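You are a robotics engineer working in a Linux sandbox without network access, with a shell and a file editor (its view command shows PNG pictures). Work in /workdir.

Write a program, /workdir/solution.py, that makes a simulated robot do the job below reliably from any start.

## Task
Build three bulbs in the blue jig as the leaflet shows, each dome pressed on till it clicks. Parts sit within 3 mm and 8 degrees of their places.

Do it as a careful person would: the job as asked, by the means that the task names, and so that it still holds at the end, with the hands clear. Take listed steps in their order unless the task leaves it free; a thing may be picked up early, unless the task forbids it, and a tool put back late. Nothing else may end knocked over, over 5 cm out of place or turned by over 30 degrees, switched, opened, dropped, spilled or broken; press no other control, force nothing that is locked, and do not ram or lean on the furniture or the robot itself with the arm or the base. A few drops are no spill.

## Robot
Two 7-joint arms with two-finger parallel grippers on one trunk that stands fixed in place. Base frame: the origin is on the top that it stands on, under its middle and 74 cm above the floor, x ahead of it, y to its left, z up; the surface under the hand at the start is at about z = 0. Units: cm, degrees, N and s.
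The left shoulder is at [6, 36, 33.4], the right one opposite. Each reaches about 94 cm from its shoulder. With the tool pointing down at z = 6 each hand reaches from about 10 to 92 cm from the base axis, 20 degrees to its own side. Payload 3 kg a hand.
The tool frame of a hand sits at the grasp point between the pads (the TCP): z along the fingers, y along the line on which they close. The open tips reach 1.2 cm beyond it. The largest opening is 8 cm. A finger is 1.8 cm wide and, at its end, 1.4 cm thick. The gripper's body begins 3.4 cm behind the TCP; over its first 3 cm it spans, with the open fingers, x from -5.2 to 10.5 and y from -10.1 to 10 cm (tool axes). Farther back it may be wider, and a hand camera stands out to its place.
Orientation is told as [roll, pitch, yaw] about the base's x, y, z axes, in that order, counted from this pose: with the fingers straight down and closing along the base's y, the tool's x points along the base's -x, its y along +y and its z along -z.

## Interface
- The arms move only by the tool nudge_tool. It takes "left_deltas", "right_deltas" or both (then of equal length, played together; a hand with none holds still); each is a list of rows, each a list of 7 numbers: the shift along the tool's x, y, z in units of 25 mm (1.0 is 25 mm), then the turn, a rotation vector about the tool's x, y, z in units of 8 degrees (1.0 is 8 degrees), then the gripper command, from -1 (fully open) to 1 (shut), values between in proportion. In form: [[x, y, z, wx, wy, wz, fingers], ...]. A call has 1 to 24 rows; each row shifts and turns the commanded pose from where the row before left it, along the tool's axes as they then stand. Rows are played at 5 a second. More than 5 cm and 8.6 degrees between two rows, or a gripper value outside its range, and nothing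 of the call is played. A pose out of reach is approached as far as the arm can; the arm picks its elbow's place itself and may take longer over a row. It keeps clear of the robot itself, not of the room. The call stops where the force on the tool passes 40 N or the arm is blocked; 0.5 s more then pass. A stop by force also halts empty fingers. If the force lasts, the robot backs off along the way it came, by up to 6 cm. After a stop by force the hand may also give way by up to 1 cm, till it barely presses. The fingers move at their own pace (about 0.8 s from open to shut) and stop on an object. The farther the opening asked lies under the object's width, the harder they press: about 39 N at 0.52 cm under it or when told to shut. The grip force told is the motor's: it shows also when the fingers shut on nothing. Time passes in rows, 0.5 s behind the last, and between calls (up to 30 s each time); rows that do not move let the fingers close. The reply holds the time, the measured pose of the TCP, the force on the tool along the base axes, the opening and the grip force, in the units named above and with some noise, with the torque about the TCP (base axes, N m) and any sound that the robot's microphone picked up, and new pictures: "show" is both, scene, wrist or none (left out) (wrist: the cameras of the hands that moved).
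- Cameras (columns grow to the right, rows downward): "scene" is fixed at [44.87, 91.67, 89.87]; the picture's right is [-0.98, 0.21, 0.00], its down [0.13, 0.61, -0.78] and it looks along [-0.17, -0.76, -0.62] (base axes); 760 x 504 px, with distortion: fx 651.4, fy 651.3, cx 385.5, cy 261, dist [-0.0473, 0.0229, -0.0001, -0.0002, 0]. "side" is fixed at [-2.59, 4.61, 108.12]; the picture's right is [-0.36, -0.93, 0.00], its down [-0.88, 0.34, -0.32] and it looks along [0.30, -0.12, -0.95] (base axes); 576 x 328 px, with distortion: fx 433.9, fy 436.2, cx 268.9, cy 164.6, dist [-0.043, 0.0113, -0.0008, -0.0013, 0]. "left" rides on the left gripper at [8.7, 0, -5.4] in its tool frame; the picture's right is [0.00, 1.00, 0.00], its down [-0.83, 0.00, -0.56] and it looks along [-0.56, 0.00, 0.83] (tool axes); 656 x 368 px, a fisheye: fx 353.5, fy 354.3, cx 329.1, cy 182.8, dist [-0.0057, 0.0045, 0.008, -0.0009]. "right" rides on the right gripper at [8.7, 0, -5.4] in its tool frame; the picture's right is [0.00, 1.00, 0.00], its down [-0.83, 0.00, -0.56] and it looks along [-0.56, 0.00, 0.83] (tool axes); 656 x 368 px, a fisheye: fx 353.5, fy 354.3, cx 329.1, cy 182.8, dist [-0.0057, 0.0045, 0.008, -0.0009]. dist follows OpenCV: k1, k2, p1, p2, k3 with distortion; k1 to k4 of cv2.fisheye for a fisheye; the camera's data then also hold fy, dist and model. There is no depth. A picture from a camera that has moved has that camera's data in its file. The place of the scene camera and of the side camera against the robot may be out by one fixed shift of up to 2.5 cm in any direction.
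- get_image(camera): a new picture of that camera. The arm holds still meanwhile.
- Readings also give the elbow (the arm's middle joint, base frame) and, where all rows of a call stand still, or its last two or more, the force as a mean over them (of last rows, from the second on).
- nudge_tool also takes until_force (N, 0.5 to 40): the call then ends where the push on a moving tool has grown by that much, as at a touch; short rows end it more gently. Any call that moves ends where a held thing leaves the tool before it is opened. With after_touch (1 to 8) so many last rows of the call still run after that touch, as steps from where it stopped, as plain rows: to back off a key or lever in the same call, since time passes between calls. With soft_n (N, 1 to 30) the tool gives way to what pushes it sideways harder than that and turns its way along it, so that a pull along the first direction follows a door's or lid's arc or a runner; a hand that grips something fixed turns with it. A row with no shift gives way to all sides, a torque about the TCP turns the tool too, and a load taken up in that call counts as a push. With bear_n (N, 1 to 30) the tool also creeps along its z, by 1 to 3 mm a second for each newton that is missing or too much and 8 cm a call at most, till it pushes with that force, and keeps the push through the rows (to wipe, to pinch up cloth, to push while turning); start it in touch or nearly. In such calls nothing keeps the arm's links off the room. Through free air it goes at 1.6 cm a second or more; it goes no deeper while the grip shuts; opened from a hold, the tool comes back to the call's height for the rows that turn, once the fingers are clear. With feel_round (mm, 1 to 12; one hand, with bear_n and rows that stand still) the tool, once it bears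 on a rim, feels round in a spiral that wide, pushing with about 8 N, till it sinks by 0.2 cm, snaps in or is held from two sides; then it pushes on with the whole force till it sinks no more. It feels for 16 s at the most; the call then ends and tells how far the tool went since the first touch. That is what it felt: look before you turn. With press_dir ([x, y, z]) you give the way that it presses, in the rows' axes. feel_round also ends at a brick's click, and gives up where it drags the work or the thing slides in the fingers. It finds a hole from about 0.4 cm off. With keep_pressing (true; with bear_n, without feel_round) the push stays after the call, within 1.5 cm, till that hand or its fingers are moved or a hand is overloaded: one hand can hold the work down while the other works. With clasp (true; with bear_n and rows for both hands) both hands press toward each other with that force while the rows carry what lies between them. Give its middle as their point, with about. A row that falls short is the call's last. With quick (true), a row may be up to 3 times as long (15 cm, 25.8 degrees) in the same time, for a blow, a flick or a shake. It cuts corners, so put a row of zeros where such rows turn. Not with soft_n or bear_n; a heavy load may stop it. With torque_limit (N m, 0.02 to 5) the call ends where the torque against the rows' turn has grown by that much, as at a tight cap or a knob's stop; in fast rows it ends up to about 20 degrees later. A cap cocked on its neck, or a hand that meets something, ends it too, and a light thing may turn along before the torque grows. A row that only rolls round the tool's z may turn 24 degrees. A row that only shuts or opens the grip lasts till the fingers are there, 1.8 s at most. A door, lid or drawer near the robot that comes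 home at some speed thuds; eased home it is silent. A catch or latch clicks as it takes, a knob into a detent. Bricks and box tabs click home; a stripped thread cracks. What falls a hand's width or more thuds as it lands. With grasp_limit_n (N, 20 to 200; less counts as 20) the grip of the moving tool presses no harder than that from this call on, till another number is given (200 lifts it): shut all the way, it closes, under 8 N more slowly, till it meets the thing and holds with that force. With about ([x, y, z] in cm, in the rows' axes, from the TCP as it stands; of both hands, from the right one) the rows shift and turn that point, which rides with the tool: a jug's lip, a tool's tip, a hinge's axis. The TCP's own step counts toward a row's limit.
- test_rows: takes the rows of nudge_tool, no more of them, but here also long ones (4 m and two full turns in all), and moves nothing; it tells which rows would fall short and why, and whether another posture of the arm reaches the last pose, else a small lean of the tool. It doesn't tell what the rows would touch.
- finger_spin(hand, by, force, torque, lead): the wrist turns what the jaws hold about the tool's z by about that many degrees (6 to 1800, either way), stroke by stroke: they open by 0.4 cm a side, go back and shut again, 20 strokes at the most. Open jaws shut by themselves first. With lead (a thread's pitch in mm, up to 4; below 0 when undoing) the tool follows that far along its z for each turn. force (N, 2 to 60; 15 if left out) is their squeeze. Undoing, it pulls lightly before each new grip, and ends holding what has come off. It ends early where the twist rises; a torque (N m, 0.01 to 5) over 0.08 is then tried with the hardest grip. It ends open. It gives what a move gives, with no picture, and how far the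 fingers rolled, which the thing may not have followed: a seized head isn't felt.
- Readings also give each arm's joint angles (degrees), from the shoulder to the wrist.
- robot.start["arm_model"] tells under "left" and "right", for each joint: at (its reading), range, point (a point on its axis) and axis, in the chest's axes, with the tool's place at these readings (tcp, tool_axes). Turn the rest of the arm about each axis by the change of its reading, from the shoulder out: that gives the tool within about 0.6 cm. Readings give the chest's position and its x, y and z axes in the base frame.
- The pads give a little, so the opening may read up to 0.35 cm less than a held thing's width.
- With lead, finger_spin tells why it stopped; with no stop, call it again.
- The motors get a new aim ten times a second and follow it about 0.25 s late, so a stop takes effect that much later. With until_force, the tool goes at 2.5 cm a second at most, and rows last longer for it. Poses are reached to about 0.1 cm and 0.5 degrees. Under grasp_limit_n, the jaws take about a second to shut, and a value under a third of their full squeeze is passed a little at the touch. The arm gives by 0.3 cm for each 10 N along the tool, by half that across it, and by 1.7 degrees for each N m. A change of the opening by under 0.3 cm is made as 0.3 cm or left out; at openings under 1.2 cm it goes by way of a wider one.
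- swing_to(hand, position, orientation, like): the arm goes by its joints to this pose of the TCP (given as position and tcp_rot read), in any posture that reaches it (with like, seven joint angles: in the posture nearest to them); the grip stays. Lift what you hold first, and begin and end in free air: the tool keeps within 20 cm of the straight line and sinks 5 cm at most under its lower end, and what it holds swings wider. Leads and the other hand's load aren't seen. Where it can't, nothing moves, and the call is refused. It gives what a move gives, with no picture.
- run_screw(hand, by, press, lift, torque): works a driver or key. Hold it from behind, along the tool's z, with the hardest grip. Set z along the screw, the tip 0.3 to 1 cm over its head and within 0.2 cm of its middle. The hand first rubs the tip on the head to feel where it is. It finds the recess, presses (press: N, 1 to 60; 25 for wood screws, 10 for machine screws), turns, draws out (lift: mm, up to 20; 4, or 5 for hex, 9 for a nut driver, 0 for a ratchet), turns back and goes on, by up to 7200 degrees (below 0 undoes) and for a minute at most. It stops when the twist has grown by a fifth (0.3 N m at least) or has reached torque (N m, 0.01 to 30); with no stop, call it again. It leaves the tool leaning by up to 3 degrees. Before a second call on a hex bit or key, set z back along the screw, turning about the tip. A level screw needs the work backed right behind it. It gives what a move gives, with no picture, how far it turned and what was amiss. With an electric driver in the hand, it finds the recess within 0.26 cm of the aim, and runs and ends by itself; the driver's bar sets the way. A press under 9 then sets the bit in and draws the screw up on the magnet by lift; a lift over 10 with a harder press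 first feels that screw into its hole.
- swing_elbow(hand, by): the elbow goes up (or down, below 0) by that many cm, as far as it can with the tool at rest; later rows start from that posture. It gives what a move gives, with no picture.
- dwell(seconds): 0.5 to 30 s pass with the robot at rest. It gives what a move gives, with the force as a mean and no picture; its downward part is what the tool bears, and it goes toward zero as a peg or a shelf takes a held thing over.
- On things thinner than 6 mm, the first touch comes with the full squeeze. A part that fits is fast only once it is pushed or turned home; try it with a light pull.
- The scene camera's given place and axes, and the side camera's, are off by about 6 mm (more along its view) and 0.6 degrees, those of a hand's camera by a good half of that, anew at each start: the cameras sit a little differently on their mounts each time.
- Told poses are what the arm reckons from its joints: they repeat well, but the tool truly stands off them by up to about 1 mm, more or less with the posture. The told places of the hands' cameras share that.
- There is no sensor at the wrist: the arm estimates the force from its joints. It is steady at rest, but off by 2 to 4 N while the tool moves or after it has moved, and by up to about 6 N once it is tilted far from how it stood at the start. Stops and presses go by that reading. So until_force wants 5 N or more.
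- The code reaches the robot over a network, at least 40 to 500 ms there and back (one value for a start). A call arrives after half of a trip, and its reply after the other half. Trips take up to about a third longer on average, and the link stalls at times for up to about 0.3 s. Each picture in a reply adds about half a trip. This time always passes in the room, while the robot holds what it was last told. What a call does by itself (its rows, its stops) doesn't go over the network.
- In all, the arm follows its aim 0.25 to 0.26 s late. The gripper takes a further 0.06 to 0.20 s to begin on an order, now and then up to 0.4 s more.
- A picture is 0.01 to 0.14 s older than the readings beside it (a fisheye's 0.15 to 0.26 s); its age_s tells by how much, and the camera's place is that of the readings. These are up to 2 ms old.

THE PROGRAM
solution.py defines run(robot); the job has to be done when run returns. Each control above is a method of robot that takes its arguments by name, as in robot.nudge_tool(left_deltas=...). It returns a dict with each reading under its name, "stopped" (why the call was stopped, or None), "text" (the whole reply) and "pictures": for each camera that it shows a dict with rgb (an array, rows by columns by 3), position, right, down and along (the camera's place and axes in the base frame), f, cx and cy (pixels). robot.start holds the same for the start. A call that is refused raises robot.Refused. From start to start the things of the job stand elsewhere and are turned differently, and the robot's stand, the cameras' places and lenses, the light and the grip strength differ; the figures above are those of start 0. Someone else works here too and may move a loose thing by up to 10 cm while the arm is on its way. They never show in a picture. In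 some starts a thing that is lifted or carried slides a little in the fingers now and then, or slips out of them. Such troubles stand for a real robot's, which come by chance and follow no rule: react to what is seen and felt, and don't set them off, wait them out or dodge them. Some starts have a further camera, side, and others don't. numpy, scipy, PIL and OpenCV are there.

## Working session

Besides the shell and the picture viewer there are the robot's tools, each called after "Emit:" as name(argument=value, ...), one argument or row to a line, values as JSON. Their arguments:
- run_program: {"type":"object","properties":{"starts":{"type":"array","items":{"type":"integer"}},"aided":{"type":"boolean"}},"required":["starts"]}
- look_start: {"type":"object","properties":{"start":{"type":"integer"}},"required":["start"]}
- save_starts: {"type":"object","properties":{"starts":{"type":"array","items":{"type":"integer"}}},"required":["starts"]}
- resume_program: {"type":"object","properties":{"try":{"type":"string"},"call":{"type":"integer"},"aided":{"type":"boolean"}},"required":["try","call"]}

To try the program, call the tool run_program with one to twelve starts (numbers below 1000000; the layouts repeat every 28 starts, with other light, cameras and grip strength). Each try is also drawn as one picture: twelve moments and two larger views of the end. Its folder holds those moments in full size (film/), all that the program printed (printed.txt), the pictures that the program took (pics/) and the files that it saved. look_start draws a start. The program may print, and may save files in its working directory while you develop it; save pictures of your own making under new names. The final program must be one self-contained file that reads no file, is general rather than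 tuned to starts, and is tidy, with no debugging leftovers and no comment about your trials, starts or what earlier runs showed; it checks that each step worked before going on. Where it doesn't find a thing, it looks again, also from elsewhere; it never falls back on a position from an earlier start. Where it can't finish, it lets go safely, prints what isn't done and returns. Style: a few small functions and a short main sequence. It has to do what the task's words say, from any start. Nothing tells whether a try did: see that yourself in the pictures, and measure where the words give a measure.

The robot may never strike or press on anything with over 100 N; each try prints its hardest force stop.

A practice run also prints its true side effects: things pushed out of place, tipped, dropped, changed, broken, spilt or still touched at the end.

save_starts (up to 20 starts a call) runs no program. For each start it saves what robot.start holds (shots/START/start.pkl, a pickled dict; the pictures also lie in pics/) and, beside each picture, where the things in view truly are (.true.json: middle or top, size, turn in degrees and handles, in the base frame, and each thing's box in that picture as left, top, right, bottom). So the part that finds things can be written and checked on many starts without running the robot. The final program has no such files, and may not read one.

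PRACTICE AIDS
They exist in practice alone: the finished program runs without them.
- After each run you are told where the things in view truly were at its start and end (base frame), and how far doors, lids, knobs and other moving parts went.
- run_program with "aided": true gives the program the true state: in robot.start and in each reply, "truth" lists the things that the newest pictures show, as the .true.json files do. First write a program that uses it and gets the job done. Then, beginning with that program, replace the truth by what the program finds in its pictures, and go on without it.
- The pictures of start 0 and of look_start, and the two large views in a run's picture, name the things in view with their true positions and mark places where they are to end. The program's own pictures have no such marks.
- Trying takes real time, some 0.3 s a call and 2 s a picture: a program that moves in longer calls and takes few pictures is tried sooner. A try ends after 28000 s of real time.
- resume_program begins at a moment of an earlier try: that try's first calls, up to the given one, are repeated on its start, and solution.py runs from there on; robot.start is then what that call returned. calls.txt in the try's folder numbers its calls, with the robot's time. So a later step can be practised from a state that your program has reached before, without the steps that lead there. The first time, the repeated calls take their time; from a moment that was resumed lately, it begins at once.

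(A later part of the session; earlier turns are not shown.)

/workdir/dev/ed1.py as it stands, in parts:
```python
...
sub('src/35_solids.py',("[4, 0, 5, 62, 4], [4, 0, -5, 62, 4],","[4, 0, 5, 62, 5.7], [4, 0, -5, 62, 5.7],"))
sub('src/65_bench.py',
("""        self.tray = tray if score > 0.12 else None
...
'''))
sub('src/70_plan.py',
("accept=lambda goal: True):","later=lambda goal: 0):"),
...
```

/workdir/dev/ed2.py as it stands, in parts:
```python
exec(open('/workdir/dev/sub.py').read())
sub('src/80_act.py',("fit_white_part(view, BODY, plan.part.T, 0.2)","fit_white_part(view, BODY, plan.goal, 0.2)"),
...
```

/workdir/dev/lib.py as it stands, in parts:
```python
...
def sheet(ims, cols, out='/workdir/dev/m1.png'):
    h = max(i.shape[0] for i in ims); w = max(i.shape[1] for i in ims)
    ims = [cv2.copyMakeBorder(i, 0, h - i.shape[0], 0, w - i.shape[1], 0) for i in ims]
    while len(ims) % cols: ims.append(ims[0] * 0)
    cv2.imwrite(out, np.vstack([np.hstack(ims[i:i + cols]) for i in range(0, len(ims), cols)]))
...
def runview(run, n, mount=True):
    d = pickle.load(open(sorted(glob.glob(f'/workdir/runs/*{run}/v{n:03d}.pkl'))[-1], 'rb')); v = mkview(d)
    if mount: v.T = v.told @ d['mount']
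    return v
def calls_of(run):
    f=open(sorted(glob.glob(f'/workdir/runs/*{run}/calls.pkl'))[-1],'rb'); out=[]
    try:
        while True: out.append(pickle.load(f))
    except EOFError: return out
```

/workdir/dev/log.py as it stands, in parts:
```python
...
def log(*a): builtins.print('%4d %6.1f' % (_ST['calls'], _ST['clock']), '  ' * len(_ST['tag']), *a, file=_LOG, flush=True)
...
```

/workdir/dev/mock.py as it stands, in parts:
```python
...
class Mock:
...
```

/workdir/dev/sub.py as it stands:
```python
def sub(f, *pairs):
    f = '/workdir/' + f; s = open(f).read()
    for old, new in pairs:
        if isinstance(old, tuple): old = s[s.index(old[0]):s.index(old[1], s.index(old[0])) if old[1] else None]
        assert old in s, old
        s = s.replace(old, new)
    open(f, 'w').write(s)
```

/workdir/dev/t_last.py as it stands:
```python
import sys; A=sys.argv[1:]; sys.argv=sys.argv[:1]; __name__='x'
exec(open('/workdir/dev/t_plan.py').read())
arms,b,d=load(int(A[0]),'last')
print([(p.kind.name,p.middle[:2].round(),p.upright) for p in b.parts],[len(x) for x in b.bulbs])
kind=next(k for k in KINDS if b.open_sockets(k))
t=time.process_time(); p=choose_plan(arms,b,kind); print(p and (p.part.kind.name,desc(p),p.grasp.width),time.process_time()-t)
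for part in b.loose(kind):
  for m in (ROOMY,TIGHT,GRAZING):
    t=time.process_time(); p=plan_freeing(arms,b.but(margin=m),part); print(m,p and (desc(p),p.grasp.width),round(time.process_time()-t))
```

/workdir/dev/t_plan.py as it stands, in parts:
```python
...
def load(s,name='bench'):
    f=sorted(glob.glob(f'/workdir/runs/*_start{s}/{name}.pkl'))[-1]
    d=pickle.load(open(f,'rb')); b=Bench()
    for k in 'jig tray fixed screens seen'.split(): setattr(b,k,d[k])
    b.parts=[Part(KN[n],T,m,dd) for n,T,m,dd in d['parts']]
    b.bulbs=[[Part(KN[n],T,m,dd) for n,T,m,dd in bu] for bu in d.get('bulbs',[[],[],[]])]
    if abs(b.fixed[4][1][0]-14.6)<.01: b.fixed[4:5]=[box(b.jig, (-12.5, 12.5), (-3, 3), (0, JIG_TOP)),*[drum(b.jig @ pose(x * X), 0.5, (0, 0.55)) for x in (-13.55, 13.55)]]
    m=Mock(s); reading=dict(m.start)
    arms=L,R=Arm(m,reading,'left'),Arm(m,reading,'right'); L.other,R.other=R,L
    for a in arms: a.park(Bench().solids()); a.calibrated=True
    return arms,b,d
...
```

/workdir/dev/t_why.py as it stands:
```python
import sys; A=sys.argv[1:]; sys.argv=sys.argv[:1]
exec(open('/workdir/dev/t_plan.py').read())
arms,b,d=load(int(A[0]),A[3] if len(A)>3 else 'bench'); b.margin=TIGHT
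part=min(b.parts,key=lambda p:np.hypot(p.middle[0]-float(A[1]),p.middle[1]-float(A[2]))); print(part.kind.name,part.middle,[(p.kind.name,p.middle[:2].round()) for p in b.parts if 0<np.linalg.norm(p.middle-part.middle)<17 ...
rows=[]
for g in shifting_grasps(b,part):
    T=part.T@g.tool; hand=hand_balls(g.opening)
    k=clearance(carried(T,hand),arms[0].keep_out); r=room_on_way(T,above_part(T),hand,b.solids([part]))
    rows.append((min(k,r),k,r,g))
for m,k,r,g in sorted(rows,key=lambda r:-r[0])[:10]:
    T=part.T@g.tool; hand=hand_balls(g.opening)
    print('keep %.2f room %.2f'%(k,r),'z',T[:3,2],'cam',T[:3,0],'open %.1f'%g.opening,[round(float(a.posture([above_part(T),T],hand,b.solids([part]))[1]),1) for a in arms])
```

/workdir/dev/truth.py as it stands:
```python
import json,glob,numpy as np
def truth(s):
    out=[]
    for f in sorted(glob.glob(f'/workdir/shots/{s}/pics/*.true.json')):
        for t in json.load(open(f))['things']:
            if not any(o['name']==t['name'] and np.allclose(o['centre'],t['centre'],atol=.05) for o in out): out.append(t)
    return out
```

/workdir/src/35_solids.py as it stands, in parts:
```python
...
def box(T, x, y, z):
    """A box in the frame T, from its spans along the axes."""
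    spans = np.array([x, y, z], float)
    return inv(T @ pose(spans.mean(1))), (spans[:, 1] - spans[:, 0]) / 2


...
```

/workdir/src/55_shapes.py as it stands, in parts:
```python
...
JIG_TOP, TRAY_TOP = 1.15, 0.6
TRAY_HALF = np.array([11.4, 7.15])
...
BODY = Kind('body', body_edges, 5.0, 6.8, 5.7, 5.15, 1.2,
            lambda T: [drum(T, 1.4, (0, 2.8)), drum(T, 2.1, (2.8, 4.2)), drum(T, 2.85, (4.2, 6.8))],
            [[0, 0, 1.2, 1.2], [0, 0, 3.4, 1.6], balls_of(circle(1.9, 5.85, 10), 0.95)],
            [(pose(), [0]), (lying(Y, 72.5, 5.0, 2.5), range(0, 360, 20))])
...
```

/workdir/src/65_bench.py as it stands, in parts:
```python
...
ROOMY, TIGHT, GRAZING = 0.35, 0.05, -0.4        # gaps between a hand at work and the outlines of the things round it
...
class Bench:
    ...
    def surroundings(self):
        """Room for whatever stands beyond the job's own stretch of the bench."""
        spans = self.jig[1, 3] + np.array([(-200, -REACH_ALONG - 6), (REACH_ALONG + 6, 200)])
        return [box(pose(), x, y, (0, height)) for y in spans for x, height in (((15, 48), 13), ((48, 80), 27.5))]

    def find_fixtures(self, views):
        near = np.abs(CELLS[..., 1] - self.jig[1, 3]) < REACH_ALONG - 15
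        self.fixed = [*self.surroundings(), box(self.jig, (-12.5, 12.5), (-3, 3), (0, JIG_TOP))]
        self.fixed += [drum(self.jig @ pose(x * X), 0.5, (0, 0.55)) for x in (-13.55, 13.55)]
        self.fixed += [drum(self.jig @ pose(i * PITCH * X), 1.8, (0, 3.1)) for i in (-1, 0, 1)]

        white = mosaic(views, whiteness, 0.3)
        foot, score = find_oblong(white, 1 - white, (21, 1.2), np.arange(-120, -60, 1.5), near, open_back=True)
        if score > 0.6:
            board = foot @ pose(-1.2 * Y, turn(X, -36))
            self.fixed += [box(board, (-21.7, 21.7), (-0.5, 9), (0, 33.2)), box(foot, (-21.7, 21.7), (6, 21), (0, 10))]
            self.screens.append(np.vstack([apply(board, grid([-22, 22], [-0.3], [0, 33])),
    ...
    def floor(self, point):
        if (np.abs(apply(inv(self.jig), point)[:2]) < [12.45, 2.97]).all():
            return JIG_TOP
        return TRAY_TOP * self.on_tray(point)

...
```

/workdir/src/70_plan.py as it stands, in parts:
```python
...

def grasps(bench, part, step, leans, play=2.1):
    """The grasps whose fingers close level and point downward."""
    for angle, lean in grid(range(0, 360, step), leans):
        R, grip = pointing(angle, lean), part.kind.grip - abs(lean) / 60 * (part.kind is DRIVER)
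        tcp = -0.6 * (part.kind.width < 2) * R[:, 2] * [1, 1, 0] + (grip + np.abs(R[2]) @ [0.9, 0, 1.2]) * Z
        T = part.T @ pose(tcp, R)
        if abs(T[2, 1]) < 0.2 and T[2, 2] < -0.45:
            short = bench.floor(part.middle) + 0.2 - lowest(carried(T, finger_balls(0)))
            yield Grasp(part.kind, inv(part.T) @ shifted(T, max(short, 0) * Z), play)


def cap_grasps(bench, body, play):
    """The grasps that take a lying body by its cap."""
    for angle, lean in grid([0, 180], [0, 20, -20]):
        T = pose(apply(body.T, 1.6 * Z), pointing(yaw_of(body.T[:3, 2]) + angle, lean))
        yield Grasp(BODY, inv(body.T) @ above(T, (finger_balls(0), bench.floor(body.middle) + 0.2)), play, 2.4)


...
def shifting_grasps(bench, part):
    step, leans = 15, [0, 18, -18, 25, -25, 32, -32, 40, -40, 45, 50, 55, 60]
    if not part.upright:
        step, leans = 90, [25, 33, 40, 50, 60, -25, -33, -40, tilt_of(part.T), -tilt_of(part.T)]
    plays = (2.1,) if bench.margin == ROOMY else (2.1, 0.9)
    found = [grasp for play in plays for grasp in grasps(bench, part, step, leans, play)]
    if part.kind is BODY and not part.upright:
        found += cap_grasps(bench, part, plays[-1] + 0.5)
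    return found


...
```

```bash
cd /workdir && cat src/55_shapes.py | sed -n 60,140p; cat src/60_find.py
```

```text
    return np.concatenate(edges)


def driver_blocks(eye):
    """The driver's convex pieces from back to front, each with how green and how yellow it is."""
    board = [(grid([-0.8, 0.8], [-0.45, -0.29], [0, 3]), (1, 0))]
    coil = [(grid([-0.73, 0.73], [-0.29, 0.45], [0.1, 1.2]), (0, 1))]
    caps = [(np.vstack([circle(0.37, z, 12) + [x, 0.08, 0] for z in (1.7, 2.95)]), (0.3, 0)) for x in (-0.4, 0.4)]
    pieces = coil + caps if eye[2] > 1.5 else caps + coil
    return board + pieces if eye[1] > -0.29 else pieces + board


class Kind:
    """A kind of part. Its frame has its origin in the middle of its foot and z up along its axis."""

    def __init__(self, name, edges, middle, height, width, grip, seat, solids, balls, rests):
        self.name, self.edges, self.solids, self.balls = name, edges, solids, np.vstack(balls)
        self.middle, self.height = middle * Z, height
        self.width = width          # between the fingers
        self.grip = grip            # how far above its foot the fingertips end
        self.seat = seat            # how far above the top its foot is in a finished bulb
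        self.rests = rests          # the poses in which it can lie on a level top, each with the yaws that differ


def lying(axis, angle, pivot, height, roll=0):
    """A part's pose when it is tipped over about the point at pivot on its axis, which comes to lie at height."""
    return pose(height * Z, turn(axis, angle) @ turn(Z, roll)) @ pose(-pivot * Z)


BODY = Kind('body', body_edges, 5.0, 6.8, 5.7, 5.15, 1.2,
            lambda T: [drum(T, 1.4, (0, 2.8)), drum(T, 2.1, (2.8, 4.2)), drum(T, 2.85, (4.2, 6.8))],
            [[0, 0, 1.2, 1.2], [0, 0, 3.4, 1.6], balls_of(circle(1.9, 5.85, 10), 0.95)],
            [(pose(), [0]), (lying(Y, 72.5, 5.0, 2.5), range(0, 360, 20))])
DRIVER = Kind('driver', None, 1.5, 3.0, 0.9, 2.5, 4.0,
              lambda T: [box(T, (-0.8, 0.8), (-0.45, 0.45), (0, 3))],
              [balls_of(grid([-0.4, 0.4], [0], [0.45, 1.5, 2.55]), 0.45)],
              [(T, range(0, 360, 15)) for T in [pose()] + [lying(Y, 90, 1.5, height, roll) for roll, height in (
                  (0, 0.8), (90, 0.45), (180, 0.8), (270, 0.45))]])
PLATE = Kind('plate', plate_edges, 0.15, 1.4, 1.2, 0.4, 7.1,
             lambda T: [drum(T, 2.55, (0, 0.15)), drum(T, 0.6, (0, 1.4))],
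             [balls_of(circle(2.2, 0.35, 16), 0.35), [0, 0, 0.7, 0.7]],
             [(pose(), [0])])
DOME = Kind('dome', dome_edges, 1.15, 4.1, 5.9, 0.5, 7.35,
            lambda T: [drum(T, 2.95, (0, 2.7)), drum(T, 2.5, (2.7, 4.1))],
            [balls_of(circle(1.8, 1.15, 10), 1.15), [0, 0, 2.1, 2.0]],
            [(pose(), [0])])
KINDS = [BODY, DRIVER, PLATE, DOME]


class Part:
    def __init__(self, kind, T, match=1.0, distance=0.0):
        self.kind, self.T = kind, T
        self.match, self.distance = match, distance     # how well it fitted its picture, and from how far
        self.inspected = False                          # whether it has been seen from nearby, its turn included
        self.moved = False                              # whether the robot has set it down where it is
        self.missed = []                                # arms and tool poses with which it wasn't picked up

    def update(self, new):
        """Takes over a new sighting. A round part that has kept its place has also kept its turn."""
        if self.kind is not new.kind or self.upright != new.upright or np.linalg.norm(new.middle - self.middle) > 0.8:
            self.inspected = False
        elif self.upright and self.kind is not DRIVER:
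            new.T = pose(new.T[:3, 3], self.T[:3, :3])
        self.kind, self.T, self.match, self.distance = new.kind, new.T, new.match, new.distance

    @property
    def middle(self):
        return apply(self.T, self.kind.middle)

    @property
    def upright(self):
        return tilt_of(self.T) < 20

    @property
    def solids(self):
        return self.kind.solids(self.T)

    @property
    def hull(self):
        balls = carried(self.T, self.kind.balls)
        return (balls[:, None, :3] + balls[:, None, 3:] * unit(grid(*[[-1, 0, 1]] * 3))).reshape(-1, 3)
# ---------------------------------------------------------------- finding things

MAP_X, MAP_Y = np.arange(-10, 80, 0.5), np.arange(-120, 110, 0.5)


def ramp(image, low, high):
    return np.clip((image - low) / (high - low), 0, 1).astype(np.float32)


def whiteness(view):
    return ramp(view.grey, 105, 135) * ramp(np.abs(view.blue), 0.08, 0.05)


def mosaic(views, feature, z):
    """A map of the feature on the level z, NaN where no picture shows it."""
    cells = grid(MAP_X, MAP_Y, [z]).reshape(len(MAP_X), len(MAP_Y), 3)
    total, weight = 0.0, 0.0
    for view in views:
        pixels = view.project(cells)
        steep = view.shows(pixels) * (np.maximum(unit(view.eye - cells)[..., 2] - 0.45, 0)) ** 2
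        total, weight = total + steep * sample(feature(view), pixels), weight + steep
    return np.where(weight > 0, total / np.maximum(weight, 1e-9), np.nan)


def find_oblong(inside, around, half, yaws, allowed=True, open_back=False):
    """The pose of the oblong that best has the one map within it and the other round it, and its score up to 1."""
    n = int(2 * np.hypot(*half)) + 6
    cells = grid(*[np.arange(-n, n + 1) / 2] * 2, [0]).reshape(2 * n + 1, -1, 3)
    best = -np.inf, None
    for yaw in yaws:
        local = cells @ turn(Z, yaw)
        out = (np.abs(local[..., :2]) - half).max(-1)
        kernels = ramp(out, 0.25, -0.25), ramp(out, -0.25, 0.25) * (out < 2) * (not open_back or local[..., 1] < 0)
        score = allowed * sum(cv2.filter2D(np.nan_to_num(values, nan=0.3).astype(np.float32), -1, kernel / kernel.sum())
                              for values, kernel in zip((inside, around), kernels)) - 1
        i, j = np.unravel_index(score.argmax(), score.shape)
        if score[i, j] > best[0]:
            best = score[i, j], pose([MAP_X[i], MAP_Y[j], 0], turn(Z, yaw))
    return best[::-1]


def stood(rest, kind, point, yaw, floor):
    """The pose of a part that rests on the floor with its middle over the point."""
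    T = pose([0, 0, floor], turn(Z, yaw)) @ rest
    return shifted(T, (point - apply(T, kind.middle)) * [1, 1, 0])


def on_sight(view, pixel, rest, kind, floor):
    """Where the middle of a resting part is when it is seen at the pixel, and the height of what it rests on."""
    height = apply(rest, kind.middle)[2]
    z = floor(view.on_level(pixel, height + 0.3))
    return view.on_level(pixel, height + z), z


def guess_white_parts(view, pixel, floor):
    """The likeliest pose near the pixel for each way in which a white part can rest, the best first."""
    patch, pixels, to_patch = view.patch(view.grey, view.on_level(pixel, 2.0), 17, 8)
    slopes = np.stack([cv2.Sobel(patch, cv2.CV_32F, *order) / 8 for order in ((1, 0), (0, 1))], -1)
    strength = np.linalg.norm(slopes, axis=-1)
    agreement = [ramp(unit(slopes) @ direction[:2], 0.8, 0.95) * ramp(strength, 2, 10) for direction in circle(1, 0, 16)]
    agreement = np.stack([np.where(view.shows(pixels), cv2.dilate(a, np.ones((3, 3))), 0.35) for a in agreement])
    n = len(patch)
    shifts = grid(*[range(-24, 25, 2)] * 2).astype(int)
    guesses = []
    for kind in (BODY, PLATE, DOME):
        for rest, yaws in kind.rests:
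            point, z = on_sight(view, pixel, rest, kind, floor)
            tries = []
            for yaw in yaws:
                T = stood(rest, kind, point, yaw, z)
                edges = kind.edges(apply(inv(T), view.eye))[::2]
                spots, beside = (to_patch(apply(T, edges[:, 0] + d * edges[:, 1])) for d in (0, 0.05))
                x, y = np.clip(spots.round().astype(int)[:, None] + shifts, 0, n - 1).T
                scores = agreement[np.round(yaw_of((beside - spots).T) / 22.5).astype(int) % 16, y, x].mean(1)
                tries.append((scores.max(), yaw, pixels[tuple(n // 2 + shifts[scores.argmax(), ::-1])]))
            score, yaw, where = max(tries, key=lambda t: t[0])
            point, z = on_sight(view, where, rest, kind, floor)
            guesses.append((score, kind, stood(rest, kind, point, yaw, z)))
    return sorted(guesses, key=lambda guess: -guess[0])


def fit_white_part(view, kind, T, lift=0.05, tilt=0.01):
    """The part as it fits the picture near T, or None."""
    upright = tilt_of(T) < 20
    spread = [1, 1, lift, tilt, tilt, 0.01] if upright else [1, 1, max(lift, 0.1), max(tilt, 1), max(tilt, 1), 15]
    far = view.scale(T[:3, 3]) * 0.45
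    T, match, shown = fit_pose(view, kind.edges, T, spread, (max(far, 3), max(far / 2, 2.5), 2), pivot=kind.middle[2])
    part = Part(kind, T, match * min(shown + 0.2, 1), np.linalg.norm(T[:3, 3] - view.eye))
    return part if shown > 0.5 and match > 0.5 else None


def find_white_parts(view, allowed, floor):
    """Explains the white in the picture by parts, the largest patch first."""
    left = whiteness(view) * allowed
    scale = view.f[0] / view.eye[2]
    parts = []
    for _ in range(20):
        density = cv2.blur(left, (int(2 * scale),) * 2)
        if density.max() < 0.06:
            break
        pixel = np.array(cv2.minMaxLoc(density)[3], float)
        guesses = guess_white_parts(view, pixel, floor)
        fits = [fit_white_part(view, kind, T) for score, kind, T in guesses if score > max(0.4, guesses[0][0] - 0.2)]
        fits = [p for p in fits if p and looks_right(view, p)
                and all(np.linalg.norm(p.middle - other.middle) > 3.5 for other in parts)]
        if fits:
            parts.append(max(fits, key=lambda p: p.match))
            outline = cv2.convexHull(view.project(parts[-1].hull).round().astype(np.int32))
            cv2.fillConvexPoly(left, outline, 0)
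            cv2.polylines(left, [outline], True, 0, int(0.8 * scale))
        cv2.circle(left, pixel.astype(int), int((1 if fits else 2) * scale), 0, -1)
    return parts


def looks_right(view, part):
    """A dome is white all over, a plate has a dark knob, and a standing body is darker inside than on its rim."""
    def grey(radius, z, share=50):
        return np.percentile(sample(view.grey, view.project(apply(part.T, circle(radius, z, 24)))), share)

    if part.kind is DOME:
        return min(grey(0.4, 1.15), grey(1.3, 1.15), grey(2, 1.15)) > 105
    if part.kind is PLATE:
        return grey(2.2, 0.15) > max(105, 1.2 * grey(0.3, 1.0))
    if part.upright:
        return grey(2.77, 6.8) > 1.05 * grey(1.8, 6.8)
    return part.match > 0.65 and min(grey(0.8, 3, 20), grey(1.3, 4, 20), grey(1.8, 5, 50)) > 95


def pocket_turn(view, T):
    """How far the pocket in a body at T is turned from its x axis, or None: its walls show as straight lines."""
    yaws, across, score = np.arange(-90, 90, 1.0), np.linspace(-0.3, 0.3, 13), 0
    for quarter, (out, half) in enumerate([(0.95, 0.55), (0.6, 0.9)] * 2):
        wall = grid(out + across, np.linspace(-half, half, 17), [3.65]).reshape(len(across), -1, 3)
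        points = np.einsum('yij,anj->yani', turn(Z, yaws + 90 * quarter), wall)
        profile = sample(np.log(view.grey), view.project(apply(T, points))).mean(2)
        score = score + half * (np.abs(np.diff(profile)) ** 1.5).sum(1)
    score = ndimage.gaussian_filter1d(score, 2, mode='wrap')
    best = yaws[score.argmax()]
    return best if score[np.abs(wrap(yaws - best, 180)) > 25].max() < 0.75 * score.max() else None


def match_driver(view, poses, reach, fineness):
    """Draws the driver at each pose and slides it over the picture: the best score, pose and pixel of its middle."""
    point = apply(poses[0], DRIVER.middle)
    colours = np.dstack([ramp(view.green, 0, 0.14), ramp(view.yellow, 0.02, 0.24)])
    patch, pixels, to_patch = view.patch(colours, point, 4.4 + 2 * reach, fineness)
    shown = view.shows(pixels).astype(np.float32)
    patch *= shown[..., None]
    rim = int(reach * fineness)
    n = len(patch) - 2 * rim
    blur = 0.9 * fineness / view.scale(point) + 0.3
    best = 0.0, None, None
    for T in poses:
        drawing = np.zeros((3 * n, 3 * n, 2), np.float32)
        for corners, colour in driver_blocks(apply(inv(T), view.eye)):
            outline = cv2.convexHull(np.round((3 * (to_patch(apply(T, corners)) - rim) + 1) * 16).astype(np.int32))
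            cv2.fillConvexPoly(drawing, outline, colour, shift=4)
        drawing = cv2.GaussianBlur(cv2.resize(drawing, (n, n), interpolation=cv2.INTER_AREA), (0, 0), blur)
        near = cv2.dilate(ramp(drawing.max(2), 0.05, 0.1), np.ones((int(fineness) | 1,) * 2))
        size = (cv2.matchTemplate(shown, (drawing ** 2).sum(2), cv2.TM_CCORR)
                * cv2.matchTemplate((patch ** 2).sum(2), near, cv2.TM_CCORR))
        scores = cv2.matchTemplate(patch, drawing, cv2.TM_CCORR) / np.sqrt(np.maximum(size, 1))
        scores = cv2.resize(scores, None, fx=5, fy=5, interpolation=cv2.INTER_CUBIC)
        _, score, _, spot = cv2.minMaxLoc(scores)
        if score > best[0]:
            shift = ((np.array(spot) - 2) / 5 - rim) * view.scale(point) / fineness
            best = score, T, view.project(apply(T, DRIVER.middle)) + shift
    return best


def fit_driver(view, T, turns=range(-12, 13, 3)):
    """The driver as it fits the picture near T, on the same level."""
    for yaws in (turns, (-2, -1, 0, 1, 2)):
        centre = pose(apply(T, DRIVER.middle))
        poses = [centre @ pose(rotation=turn(Z, yaw)) @ inv(centre) @ T for yaw in yaws]
        match, T, pixel = match_driver(view, poses, 0.6, min(2 * view.scale(centre[:3, 3]), 22))
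        if T is None:
            return None
        T = shifted(T, view.on_level(pixel, centre[2, 3]) - centre[:3, 3])
    return Part(DRIVER, T, match, np.linalg.norm(T[:3, 3] - view.eye))


def find_drivers(view, allowed, floor):
    """Explains the green and yellow in the picture by drivers."""
    left = np.maximum(ramp(view.green, 0.025, 0.06), ramp(view.yellow, 0.08, 0.16) * ramp(view.red, 0.2, 0.14)) * allowed
    scale = view.f[0] / view.eye[2]
    parts = []
    for _ in range(8):
        density = cv2.GaussianBlur(left, (0, 0), 0.6 * scale)
        if density.max() < 0.05:
            break
        pixel = np.array(cv2.minMaxLoc(density)[3], float)
        fits = []
        for rest, yaws in DRIVER.rests:
            point, z = on_sight(view, pixel, rest, DRIVER, floor)
            match, T, where = match_driver(view, [stood(rest, DRIVER, point, yaw, z) for yaw in yaws], 1.3, 9)
            if T is not None:
                point, z = on_sight(view, where, rest, DRIVER, floor)
                fits.append((match, stood(rest, DRIVER, point, yaw_of((T @ inv(rest))[:3, 0]), z)))
        fits = [fit_driver(view, T) for match, T in fits if match > max(fit[0] for fit in fits) - 0.06]
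        part = max(filter(None, fits), key=lambda p: p.match, default=None)
        if part and part.match > 0.8 and all(np.linalg.norm(part.middle - other.middle) > 1 for other in parts):
            parts.append(part)
            outline = cv2.convexHull(view.project(part.hull).round().astype(np.int32))
            cv2.fillConvexPoly(left, outline, 0)
            cv2.polylines(left, [outline], True, 0, int(0.6 * scale))
        cv2.circle(left, pixel.astype(int), int(scale), 0, -1)
    return parts


def fit_tray(views, T):
    x, match, _ = fit_edges([(view, view.grey, tray_edges) for view in views],
                            lambda x: [inv(view.T) @ T @ twist(x) for view in views],
                            [1, 1, 0.01, 0.01, 0.01, 2], (8, 5, 3))
    return T @ twist(x * (match > 0.3))


def jig_sights(view):
    return [(view, 400 * view.blue, jig_outline), (view, view.rgb[..., 2], jig_rings)]


def fit_jig(view, T, spread, reaches):
    to_camera = inv(view.T) @ T
    x, match, shown = fit_edges(jig_sights(view), lambda x: [to_camera @ twist(x)] * 2, spread, reaches)
    return T @ twist(x), match * (shown > 0.15)


def fit_mount(views, jig):
    """How the camera really sits against its told place and where the jig is, from pictures of it."""
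    for view in views:
        view.T = view.told
        seen, _ = fit_jig(view, jig, [1, 1, 0.4, 0.5, 0.5, 2], (16, 10, 6, 4, 3, 2))
        view.T = jig @ inv(seen) @ view.told
    offsets = [inv(view.T) @ jig for view in views]

    def places(x):
        return [inv(view.told @ twist(x[:6])) @ jig @ twist(x[6:]) for view in views]

    spread = np.array([0.4] * 3 + [0.4] * 3 + [1, 1, 0.05, 0.05, 0.05, 2])
    corners = grid([-10, 10], [-3, 3], [1.5])
    start = least_squares(lambda x: np.r_[np.ravel([apply(a, corners) - apply(b, corners) for a, b in zip(
        places(x), offsets)]) / 0.1, x / spread], np.zeros(12)).x
    x, match, _ = fit_edges([sight for view in views for sight in jig_sights(view)],
                            lambda x: np.repeat(places(start + x), 2, 0), spread, (4, 3, 2))
    x += start
    return twist(x[:6]), jig @ twist(x[6:]), match
```

```bash
cd /workdir && cat > /tmp/a.py <<'EOF'
import sys; sys.argv=['x']; __name__='x'
exec(open('/workdir/dev/t_plan.py').read())
arms,b,d=load(163,'last')
print(b.jig[:3,3], b.tray, TRAY_HALF, TRAY_TOP)
print(open('/workdir/runs/024_start163/log.txt').read().split('\n')[0:19])
EOF
python3 /tmp/a.py | cut -c1-2500; grep -n "LOOK\|v0" runs/024_start163/log.txt | head; sed -n 80,93p runs/024_start163/trace.txt | cut -c1-200; grep -n PASSED -B3 -A3 runs/024_start163/trace.txt | cut -c1-250 | head -20
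```

```text
[29.24 -3.03 -0.  ] [[ 0.    1.   -0.   29.12]
 [-1.    0.   -0.   26.06]
 [-0.    0.    1.   -0.01]
 [ 0.    0.    0.    1.  ]] [11.4   7.15] 0.6
['   6   12.0  find_jig  ', '  10   17.7    pic 1 r T[ 33.49 -17.7   45.77][-10.1  33.5  32.7]', '  13   21.1    pic 2 r T[31.43 -1.64 32.73][-16.1  31.9  51.7]', '  13   21.1  calibrate left  [-90 0 90]', '  20   35.0    pic 3 l T[31.45 -1.44 13.28][   0.5   -0.2 -149.3]', '  23   39.4    pic 4 l T[25.78  2.87 19.08][  0.2   0.5 -59.1]', '  26   43.9    pic 5 l T[26.87 -4.25 13.25][-0.   0.5 30.7]', '  26   43.9    fit_mount = [T[-0.25  0.29 -0.55][ 0.2 -0.2 -0.2] T[29.39 -2.98 -0.01][ -0.   -0.  -89.8] 0.95] ', '  26   43.9  calibrate right  [-90 0 90]', '  34   61.0    pic 6 r T[27.31 -1.5  13.27][ -0.    0.5 -35.4]', '  37   65.4    pic 7 r T[27.42 -5.69 19.95][-5.1  9.4 54.4]', '  40   70.0    pic 8 r T[31.46 -4.5  13.28][ -0.4   0.5 144.8]', '  40   70.0    fit_mount = [T[-0.1  -0.2  -0.65][-0.1 -0.2 -0.4] T[29.24 -3.03 -0.01][ -0.   -0.  -89.7] 0.94] ', '  44   77.9  pic 9 r T[ 22.06 -40.04  32.7 ][  4.1  34.2 -13.6]', '  47   81.6  pic 10 r T[ 44.22 -39.39  32.77][ 1.4 34.4 -4.9]', '  50   85.0  pic 11 r T[43.   -0.06 32.73][-13.1  32.8  42.8]', '  53   88.7  pic 12 r T[19.44  0.9  32.76][-21.1  29.9  67.6]', '  58   99.7  pic 13 l T[22.17 37.23 32.81][-1.3 34.3  4.8]', '  61  104.0  pic 14 l T[44.05 37.06 32.8 ][-0.5 34.6  1.8]']
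  80  143.5 set_down l nudge n1 g3.70 grasp=25 T[44.01  0.95  3.68][  0.2   0.1 -59.9] w3.70 F [-0. -2.  0.]   
  81  144.9 set_down l nudge n4 g3.70  T[43.99  0.99  8.66][  0.1   0.  -59.9] w3.70 F [1. 0. 1.]   
  82  157.2 inspect l swing off0 T[44.01  0.98 12.68][  0.2   0.1 -59.9] w3.70 F [-0. -1.  0.] [ 41.  15.   2. 134.  -1.  31. -16.]  
  83  158.7 inspect l swing off0 T[36.74 14.53 12.1 ][-11.   28.  -46.5] w3.70 F [-2. -0.  0.] [ 24.   8.   6. 142.  15.  57. -29.]  
  84  159.9 inspect l dwell  T[36.75 14.53 12.09][-11.3  28.4 -46.6] w3.70 F [-1. -0. -0.]   
  85  159.9 inspect l get_i  T[36.75 14.53 12.09][-11.3  28.4 -46.6] w3.70 F [-1. -0. -0.]   
  86  173.1 pick l nudge n1 g3.70 grasp=25 T[36.75 14.53 12.09][-11.3  28.4 -46.6] w3.70 F [-1. -0. -0.]   
  87  175.0 pick l swing off10 T[32.93 12.08 10.18][  0.2  -0.  -59. ] w3.70 F [-1. -0.  0.] [ 31.  -1.  11. 163.  -0.  17. -17.]  
  88  176.1 pick l dwell  T[32.95 12.08 10.18][  0.1   0.  -59. ] w3.70 F [-1. -0. -0.]   
  89  176.1 pick l get_i  T[32.95 12.08 10.18][  0.1   0.  -59. ] w3.70 F [-1. -0. -0.]   
  90  177.3 pick l nudge n1 g3.70  T[32.95 12.08 10.18][  0.1   0.  -60.1] w3.70 F [-0. -1. -0.]   
  91  181.9 pick l nudge n9 g3.70 until=8 T[32.93 12.05  1.54][  0.1   0.1 -60. ] w3.70 F [-0. -0.  0.]  stopped in row 9 ( 
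  92  184.0 recover l nudge n7 g3.70  T[32.86 12.05 10.58][  0.1   0.  -60. ] w3.70 F [ 0. -0.  0.]   
  93  195.8 inspect l swing off1 T[36.71 14.5  12.11][-11.1  28.6 -46.8] w3.70 F [-2.  0.  1.] [ 22.   8.   7. 142.  14.  58. -29.]  
```

```bash
cd /workdir && grep -n " pic " runs/024_start163/log.txt | sed -n 14,22p | cut -c1-120; cat > /tmp/a.py <<'EOF'
exec(open('/workdir/dev/lib.py').read())
ims=[]
for n in (18,19,21):
    v=runview('024_start163',n)
    ims.append(np.clip(v.rgb[:,:,::-1]*1.3,0,255).astype(np.uint8))
v=runview('024_start163',3); ims.append(np.clip(v.rgb[:,:,::-1]*1.3,0,255).astype(np.uint8))
sheet(ims,2)
EOF
python3 /tmp/a.py
```

```text
19:  61  104.0  pic 14 l T[44.05 37.06 32.8 ][-0.5 34.6  1.8]
23:  64  115.5    pic 15 l T[27.2   3.43 13.15][ -5.7  31.1 -67.9]
25:  68  123.8    pic 16 l T[22.78  2.91 10.18][  0.1  -0.  -26. ]
28:  76  136.8    pic 17 l T[43.96  0.98  8.6 ][  0.2   0.1 -59.9]
32:  85  159.9    pic 18 l T[36.75 14.53 12.09][-11.3  28.4 -46.6]
34:  89  176.1    pic 19 l T[32.95 12.08 10.18][  0.1   0.  -59. ]
41:  95  196.9    pic 20 l T[36.71 14.5  12.1 ][-11.   28.5 -46.9]
43: 102  223.9    pic 21 r T[32.97 12.02 10.13][  0.1   0.1 -58.8]
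50: 108  250.1    pic 22 r T[32.07 11.54 12.85][-5.5  9.3 60.9]
```

View /workdir/dev/m1.png

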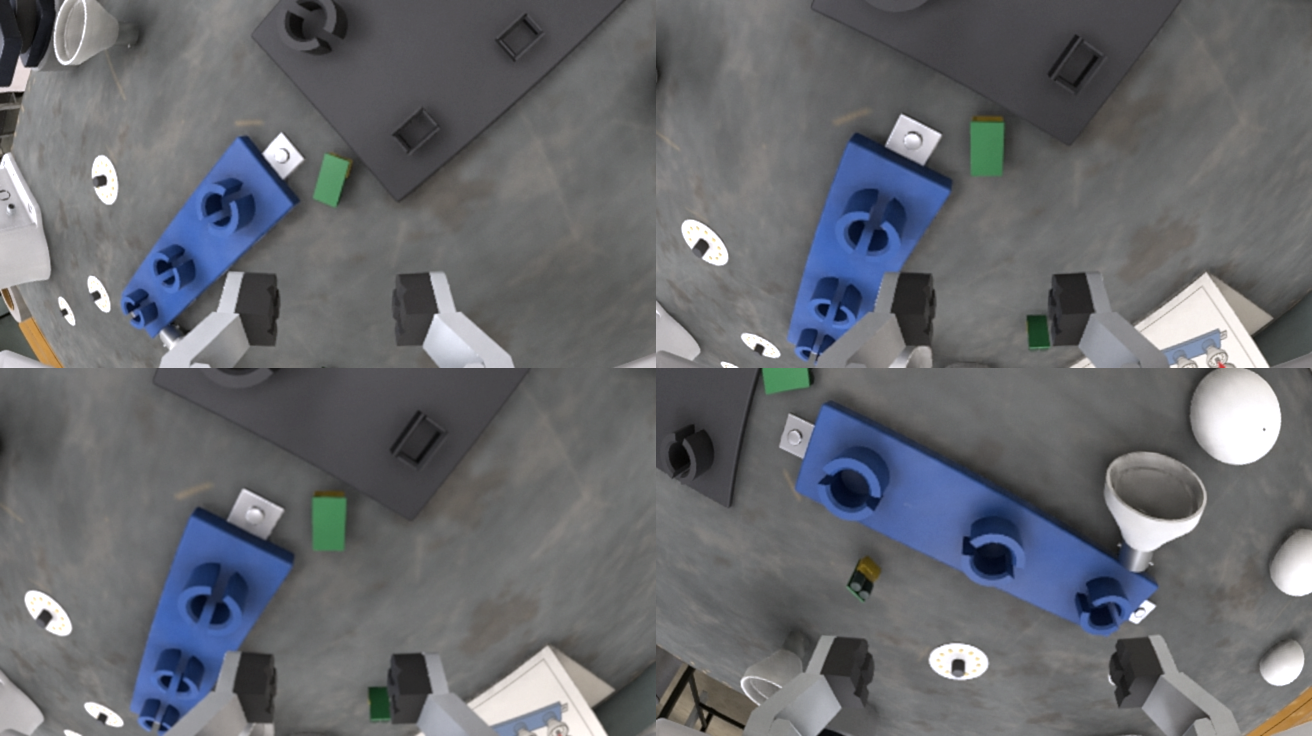

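```bash
cd /workdir && for r in 021 022 023 024; do python3 dev/brief.py $r 2>/dev/null | awk -v r=$r '/^==/{s=$2} /slipped|LEFT THE|stopped on its way|is gone|isn.t where|missed the|turned in the|sit right|go in|stuck to/{print s": "$0}' | cut -c1-190; done
```

```text
021_start109: 130 l body (28,22) s2 c4.9 RRR m0.12 REL[27 12 162] !2.68 m0.31 REL[6 15 155] !2.67 m0.27 REL[-4 12 153] !2.68 m0.33 REL[-16 12 156] !4.56 m0.24 REL[-15 12 156] !2.67 m0.31 REL
021_start109: 345 r plate (46,-47) s1 c4.2 RRR recover put_aside !18.75 THUD LEFT THE <the right arm was stopped on its way> recover search
021_start84: 434 l dome (42,-13) s1 c1.5 m0.74 REL[29 4 -6] !7.52 !z13.11 !z13.1 !z13.09 PASSED p0.44 m0.71 REL[21 4 0] !7.61 !z13.09 !z13.09 !z13.1 PASSED p0.45 m0.71 REL[15 8 -4] !7.59 !z1
021_start84: 515 l dome (14,-13) s1 c0.7 m0.60 REL[28 -1 -5] !7.54 !z13.09 !z13.1 !z13.11 PASSED p0.46 m0.73 REL[18 6 -1] !7.55 !z13.1 !z13.11 !z13.09 PASSED p0.44 m0.67 REL[15 -1 -9] !7.57 
021_start84: 593 l dome (14,-13) s1 c0.7 m0.71 REL[29 -2 -7] !7.53 !z13.11 !z13.11 !z13.09 PASSED p0.44 m0.69 REL[21 -0 0] !7.57 !z13.08 !z13.11 !z13.1 PASSED p0.45 m0.70 REL[16 9 3] !7.61 !
021_start84: 715 l dome (34,-32) s0 c2.0 m0.62 REL[28 -6 -11] !7.54 !z13.11 !z13.1 !z13.1 PASSED p0.45 m0.69 REL[18 3 -5] !7.51 !z13.1 !z13.09 !z13.13 PASSED p0.48 m0.67 REL[16 1 2] !7.55 !z
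021_start84: 795 l dome (14,-13) s0 c0.8 m0.71 REL[33 2 -3] !7.61 !z13.11 !z13.1 !z13.1 PASSED p0.45 m0.60 REL[13 1 1] !7.59 !z13.11 !z13.11 !z13.09 PASSED p0.44 m0.64 REL[13 -2 4] !7.57 !z1
021_start84: 874 l dome (14,-13) s0 c0.8 m0.71 REL[31 1 -6] !7.56 !z13.1 !z13.1 !z13.1 PASSED p0.45 m0.64 REL[22 0 -6] !7.59 !z13.09 PASSED !z13.1 !z13.08 PASSED p0.43 m0.64 REL[15 8 -8] !7.
021_start84: 953 l dome (14,-13) s0 c0.8 m0.67 REL[31 4 -5] !7.62 !z13.1 !z13.09 !z13.06 PASSED p0.41 m0.60 REL[12 5 -4] !7.56 !z13.11 !z13.1 !z13.09 PASSED p0.44 m0.64 REL[14 2 -5] !7.55 !z
021_start93: 334 l dome (14,-9) s0 c1.7 m0.59 REL[11 3 -4] !7.57 !z13.13 PASSED !z13.11 PASSED !z13.11 PASSED p0.46 m0.63 REL[17 7 3] !7.64 !z13.1 !z13.07 !z13.07 PASSED p0.42 m0.65 REL[18 6
021_start93: 440 l dome (10,-20) s0 c3.1 m0.56 REL[19 3 -7] !7.54 !z13.22 !z13.21 !z13.16 PASSED p0.29 m0.30 REL[-11 12 -0] !7.56 !z13.27 !z13.17 !z13.15 p0.28 m0.43 REL[1 -1 -5] !7.58 !z13.
021_start94: 339 l dome (39,-26) s1 c1.9 m0.69 REL[24 -2 2] !7.57 !z13.09 !z13.08 !z13.08 PASSED p0.43 m0.73 REL[11 -1 -4] !7.57 !z13.09 !z13.1 !z13.1 PASSED p0.45 m0.67 REL[13 2 -2] !7.53 !
021_start94: 420 l dome (14,-13) s1 c0.7 m0.69 REL[21 -0 -2] !7.62 !z13.11 !z13.08 !z13.08 PASSED p0.43 m0.65 REL[12 2 -3] !7.55 !z13.12 !z13.09 !z13.08 p0.43 m0.65 REL[13 -2 -3] !7.58 !z13.
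021_start94: 498 l dome (14,-13) s1 c0.7 m0.71 REL[26 2 -5] !7.59 m0.67 REL[23 -0 -13] !7.45 !z13.1 !z13.07 !z13.09 PASSED p0.44 m0.62 REL[17 -2 -7] !7.56 !z13.09 !z13.1 !z13.08 PASSED p0.43
021_start94: 607 l dome (4,-20) s0 c5.1 m0.55 REL[16 -8 -0] !7.56 !z13.25 !z13.23 !z13.21 PASSED p0.34 m0.53 REL[27 2 8] !7.72 m0.49 REL[34 3 8] !7.72 m0.40 REL[33 -3 12] !7.86 m0.33 REL[32 
021_start94: 699 l dome (14,-13) s0 c0.8 m0.65 REL[27 -6 1] !7.56 !z13.09 !z13.09 !z13.13 PASSED p0.48 m0.65 REL[16 -8 1] !7.49 !z13.11 !z13.1 !z13.12 PASSED p0.47 m0.59 REL[17 1 -7] !7.58 !
021_start94: 779 l dome (14,-13) s0 c0.8 m0.60 REL[26 -3 -10] !7.51 !z13.11 !z13.09 PASSED !z13.09 PASSED p0.44 m0.63 REL[16 8 -1] !7.55 !z13.07 !z13.08 !z13.11 PASSED p0.46 m0.61 REL[17 0 -
022_start113: 209 r body (27,21) s2 c5.4 !3.73 LEFT THE recover search
022_start118: 173 r body (13,-22) s2 c11.9 REFIT-NO <the body isn't where it was> recover search t27
022_start118: 466 r dome (33,-91) s0 c6.3 RR m0.75 REL[6 5 16] !7.67 m0.70 REL[3 4 10] !7.69 m0.67 REL[1 -0 17] !7.73 m0.77 REL[-5 -4 17] !7.72 m0.75 REL[-3 2 20] !7.71 m0.75 REL[2 5 18] !7.
022_start119: 501 r dome (23,-38) s2 c9.8 RRRR m0.81 REL[-15 6 22] !7.79 m0.89 REL[-10 6 18] !7.78 m0.78 REL[-13 1 20] !7.82 m0.73 REL[-8 2 14] !7.79 m0.89 REL[-8 3 25] !7.83 m0.81 REL[-17 -
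022_start120: 76 r plate (21,-44) sN c16.4 <the fingers have missed the plate> recover search
022_start124: 274 l plate (19,-25) s1 c3.6 <the fingers have missed the plate> recover search
022_start128: 172 r body (12,-13) s2 c6.8 !3.83 LEFT THE recover search t1
022_start128: 194 r body (12,-14) s2 c6.5 m0.83 REL[11 -2 -13] !0.83 <the body doesn't sit right> recover put_aside RR m0.86 !-0.45 search t0
022_start128: 273 r driver (32,-17) s1 c9.2 RRRRR m0.87 REL[-63 -2 58] !4.89 m0.86 REL[-57 1 51] !4.89 m0.86 REL[-68 19 -8]? !4.91 m0.87 REL[-67 20 -10]? !4.86 m0.87 REL[-45 -4 41] !4.84 m0.
023_start121: 271 r plate (26,-35) s0 c8.5 <the fingers have missed the plate> recover search <the plate is gone> recover search
023_start122: 87 r body (27,21) s0 c1.9 m0.85 REL[4 1 -9] !1.12 t1 <the body is gone> recover search
023_start126: 114 l body (27,35) s1 c6.2 <the fingers have missed the body> recover search <the body can't be made out> recover search t-8
023_start130: 104 l driver (22,-32) sN c13.7 <the fingers have missed the driver> recover search <the driver can't be made out> recover search
024_start136: 64 l driver (13,-8) sN c6.6 m0.99 !-0.02 <the body is gone> recover search t-34
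024_start138: 305 l plate (25,-35) s1 c4.5 !8.55 LEFT THE <the plate has slipped out of the fingers> recover search
024_start148: 144 l driver (13,-27) sN c23.3 m0.84 !0.03 <the body is gone> recover search t42
024_start160: 62 l plate (18,-29) sN c10.1 m0.40 !0.01 <the body is gone> recover search t69
```

```bash
cd /workdir && sed -n 446,460p runs/024_start155/trace.txt | cut -c1-210; python3 - <<'EOF'
exec(open('/workdir/dev/lib.py').read())
for c,a,r in calls_of('024_start155'):
    if r.get('stopped') and 'block' in str(r['stopped']).lower(): print(r['stopped'], r['right_joint angles'], r['right_ft_force'], r['right_torque'])
EOF
grep -h -i blocked runs/02[234]*/trace.txt | cut -c1-200
```

```text
 446  770.6 pick r nudge n1 g8.00 grasp=25 T[  3.51 -61.03  12.88][ 28.4  25.8 -92.6] w8.00 F [-1.  2. -2.]   
 447  773.6 pick r swing off22 T[ -2.21 -92.84  27.85][-49.1  -0.8 -74.6] w8.00 F [ 2. -0.  0.] [-80.   0. -19. 135. -80.  21.  52.]  
 448  775.4 pick r swing off2 T[  2.11 -96.79  33.76][-55.7 -15.2 -52.7] w8.00 F [-1.  0. -1.] [ -56.    3.  -44.  123. -118.    1.   76.]  
 449  777.4 pick r swing off13 T[  4.16 -56.85  10.12][ -0.1  -0.3 -44.8] w8.00 F [-0.  1. -1.] [ -21.   10.  -84.  161. -150.  -20.   91.]  
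 450  778.5 pick r dwell  T[  4.14 -56.87  10.13][  0.1  -0.1 -44.9] w8.00 F [-0.  1. -1.]   
 451  778.5 pick r get_i  T[  4.14 -56.87  10.13][  0.1  -0.1 -44.9] w8.00 F [-0.  1. -1.]   
 452  779.5 pick r nudge n1 g8.00  T[  4.13 -56.89  10.13][  0.    0.  -44.8] w8.00 F [ 1.  2. -0.]   
 453  782.0 pick r nudge n9 g8.00 until=8 T[  4.26 -56.86   6.14][  0.1  -0.  -44.8] w8.00 F [ 2.  0. -2.]  stopped in row 5 ( 
 454  783.4 recover r nudge n4 g8.00  T[  4.22 -56.84  10.63][  0.1  -0.  -44.8] w8.00 F [-1.  2. -1.]   
 455  787.3 inspect r swing off10 T[  6.98 -89.27  27.79][-36.9   0.  -42.5] w8.00 F [-0.  1.  0.] [ -15.   31.  -85.  117. -140.  -29.  104.]  
 456  791.5 inspect r swing off2 T[  3.82 -61.01  16.94][ 28.5  26.  -91.9] w8.00 F [ 0.  0. -1.] [-83. -13. -13. 158.  -2.  69.   2.]  
 457  792.5 inspect r swing off3 T[  3.78 -61.04  12.89][ 28.5  26.1 -91.9] w8.00 F [-0.  0. -0.] [-82.  -6. -14. 159.  -1.  61.   1.]  
 458  793.6 inspect r dwell  T[  3.78 -61.04  12.92][ 28.5  26.  -91.9] w8.00 F [-0.  0. -0.]   
 459  793.6 inspect r get_i  T[  3.78 -61.04  12.92][ 28.5  26.  -91.9] w8.00 F [-0.  0. -0.]   
 460  795.4 pick r nudge n1 g8.00 grasp=25 T[  3.78 -61.04  12.92][ 28.5  26.  -91.9] w8.00 F [-0.  0. -0.]   
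stopped in row 5 (right hand): the arm was blocked (arm near the robot's body); the commanded pose is now the measured one [-55.3, 12.8, -56.6, 165.5, -124.7, -13.0, 59.0] [2.2, 0.0, -1.7] [-0.05, 0.2, 0.0]
```

```bash
cd /workdir && python3 - <<'EOF'
exec(open('/workdir/dev/sub.py').read())
sub('src/65_bench.py',
("""        self.fixed = [*self.surroundings(), box(self.jig, (-12.5, 12.5), (-3, 3), (0, JIG_TOP))]
""","""        self.fixed = [*self.surroundings(), box(self.jig, (-12.5, 12.5), (-3, 3), (0, JIG_TOP)),
                      box(self.jig, (-14.7, 14.7), (-1.15, 1.15), (0, 0.32))]
"""))
sub('src/70_plan.py',
("def grasps(bench, part, step, leans, play=2.1):","def grasps(bench, part, step, leans, play=2.1, over=0.2):"),
("""    \"\"\"The grasps whose fingers close level and point downward.\"\"\"""","""    \"\"\"The grasps whose fingers close level and point downward, with their tips at least that far over the floor.\"\"\""""),
("short = bench.floor(part.middle) + 0.2 - lowest","short = bench.floor(part.middle) + over - lowest"),
("""    plays = (2.1,) if bench.margin == ROOMY else (2.1, 0.9)
    found = [grasp for play in plays for grasp in grasps(bench, part, step, leans, play)]
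    if part.kind is BODY and not part.upright:
        found += cap_grasps(bench, part, plays[-1] + 0.5)
""","""    ways = [(2.1, 0.2)] if bench.margin == ROOMY else [(2.1, 0.2), (0.9, 0.2)] + [(0.9, 0.4)] * (not part.upright)
    found = [grasp for way in ways for grasp in grasps(bench, part, step, leans, *way)]
    if part.kind is BODY and not part.upright:
        found += cap_grasps(bench, part, ways[-1][0] + 0.5)
"""))
sub('dev/t_plan.py',
("    m=Mock(s);","    b.fixed.append(box(b.jig, (-14.7, 14.7), (-1.15, 1.15), (0, 0.32)))\n    m=Mock(s);"))
EOF
cat >> dev/t_last.py <<'EOF'
EOF
sed -i 's/^for part in b.loose(kind):/for part in b.loose(kind):\n  part.missed=[]/' dev/t_last.py; python3 dev/t_last.py 163; python3 dev/t_why.py 163 32.6 12.4 last | head -8
```

```text
[('dome', array([ 33., -41.]), np.True_), ('plate', array([ 19., -38.]), np.True_), ('dome', array([ 41., -27.]), np.True_), ('driver', array([33., 12.]), np.False_), ('dome', array([12., 13.]), np.True_), ('plate', array([44., -1.]), np.True_), ('plate', array([ 14., -13.]), np.True_)] [2, 2, 1]
None 0.6073744169999999
0.35 None 0
0.05 None 0
-0.4 None 0
driver [32.55 12.31  0.45] []
keep 8.00 room -1.44 z [-0. -0. -1.] cam [-0.5   0.87  0.  ] open 3.7 [1.5, 1.2]
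keep 8.00 room -1.44 z [-0. -0. -1.] cam [-0.5   0.87  0.  ] open 2.5 [1.5, 1.2]
keep 8.00 room -1.44 z [-0. -0. -1.] cam [-0.5   0.87  0.  ] open 2.5 [1.5, 1.2]
keep 8.00 room -1.44 z [-0. -0. -1.] cam [ 0.5  -0.87  0.  ] open 3.7 [1.9, 0.7]
keep 8.00 room -1.44 z [-0. -0. -1.] cam [ 0.5  -0.87  0.  ] open 2.5 [1.9, 0.7]
keep 8.00 room -1.44 z [-0. -0. -1.] cam [ 0.5  -0.87  0.  ] open 2.5 [1.9, 0.7]
keep 8.00 room -2.63 z [-0.38  0.66 -0.64] cam [-0.32  0.56  0.77] open 2.5 [0.7, 1.2]
```

```bash
cd /workdir && python3 dev/t_plan.py 163 | sed -E 's/ (bo|dr|pl|do)[LR][0-9]+(\/18)?//g'; python3 dev/t_why.py 163 32.6 12.4 | head -8
```

```text
23 -3.0 dr[23 3]>[44 1]R6 dr[33 12]>[46 22]R20/90 11s dr[46 21]>[42 -53]R13/60 do[44 -11]>[12 13]R5 bo[37 -9]>[44 -9]R8/25 pl[19 -38]>[46 -45]R14/50 22s
driver [32.54 12.29  0.45] [('driver', array([23.,  3.]))]
keep 8.00 room 0.10 z [-0. -0. -1.] cam [-0.48  0.87  0.  ] open 2.5 [1.5, 1.3]
keep 8.00 room 0.10 z [-0. -0. -1.] cam [ 0.48 -0.87  0.  ] open 2.5 [2.1, 0.7]
keep 8.00 room 0.05 z [-0.24  0.44 -0.87] cam [ 0.42 -0.76 -0.5 ] open 2.5 [1.0, 0.7]
keep 8.00 room -0.04 z [-0.24  0.44 -0.87] cam [ 0.42 -0.76 -0.5 ] open 2.5 [1.0, 0.7]
keep 8.00 room -0.09 z [-0. -0. -1.] cam [-0.48  0.87  0.  ] open 2.5 [1.5, 1.3]
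keep 8.00 room -0.09 z [-0. -0. -1.] cam [ 0.48 -0.87  0.  ] open 2.5 [2.1, 0.7]
keep 8.00 room -0.12 z [-0. -0. -1.] cam [-0.48  0.87  0.  ] open 3.7 [1.5, 1.3]
```

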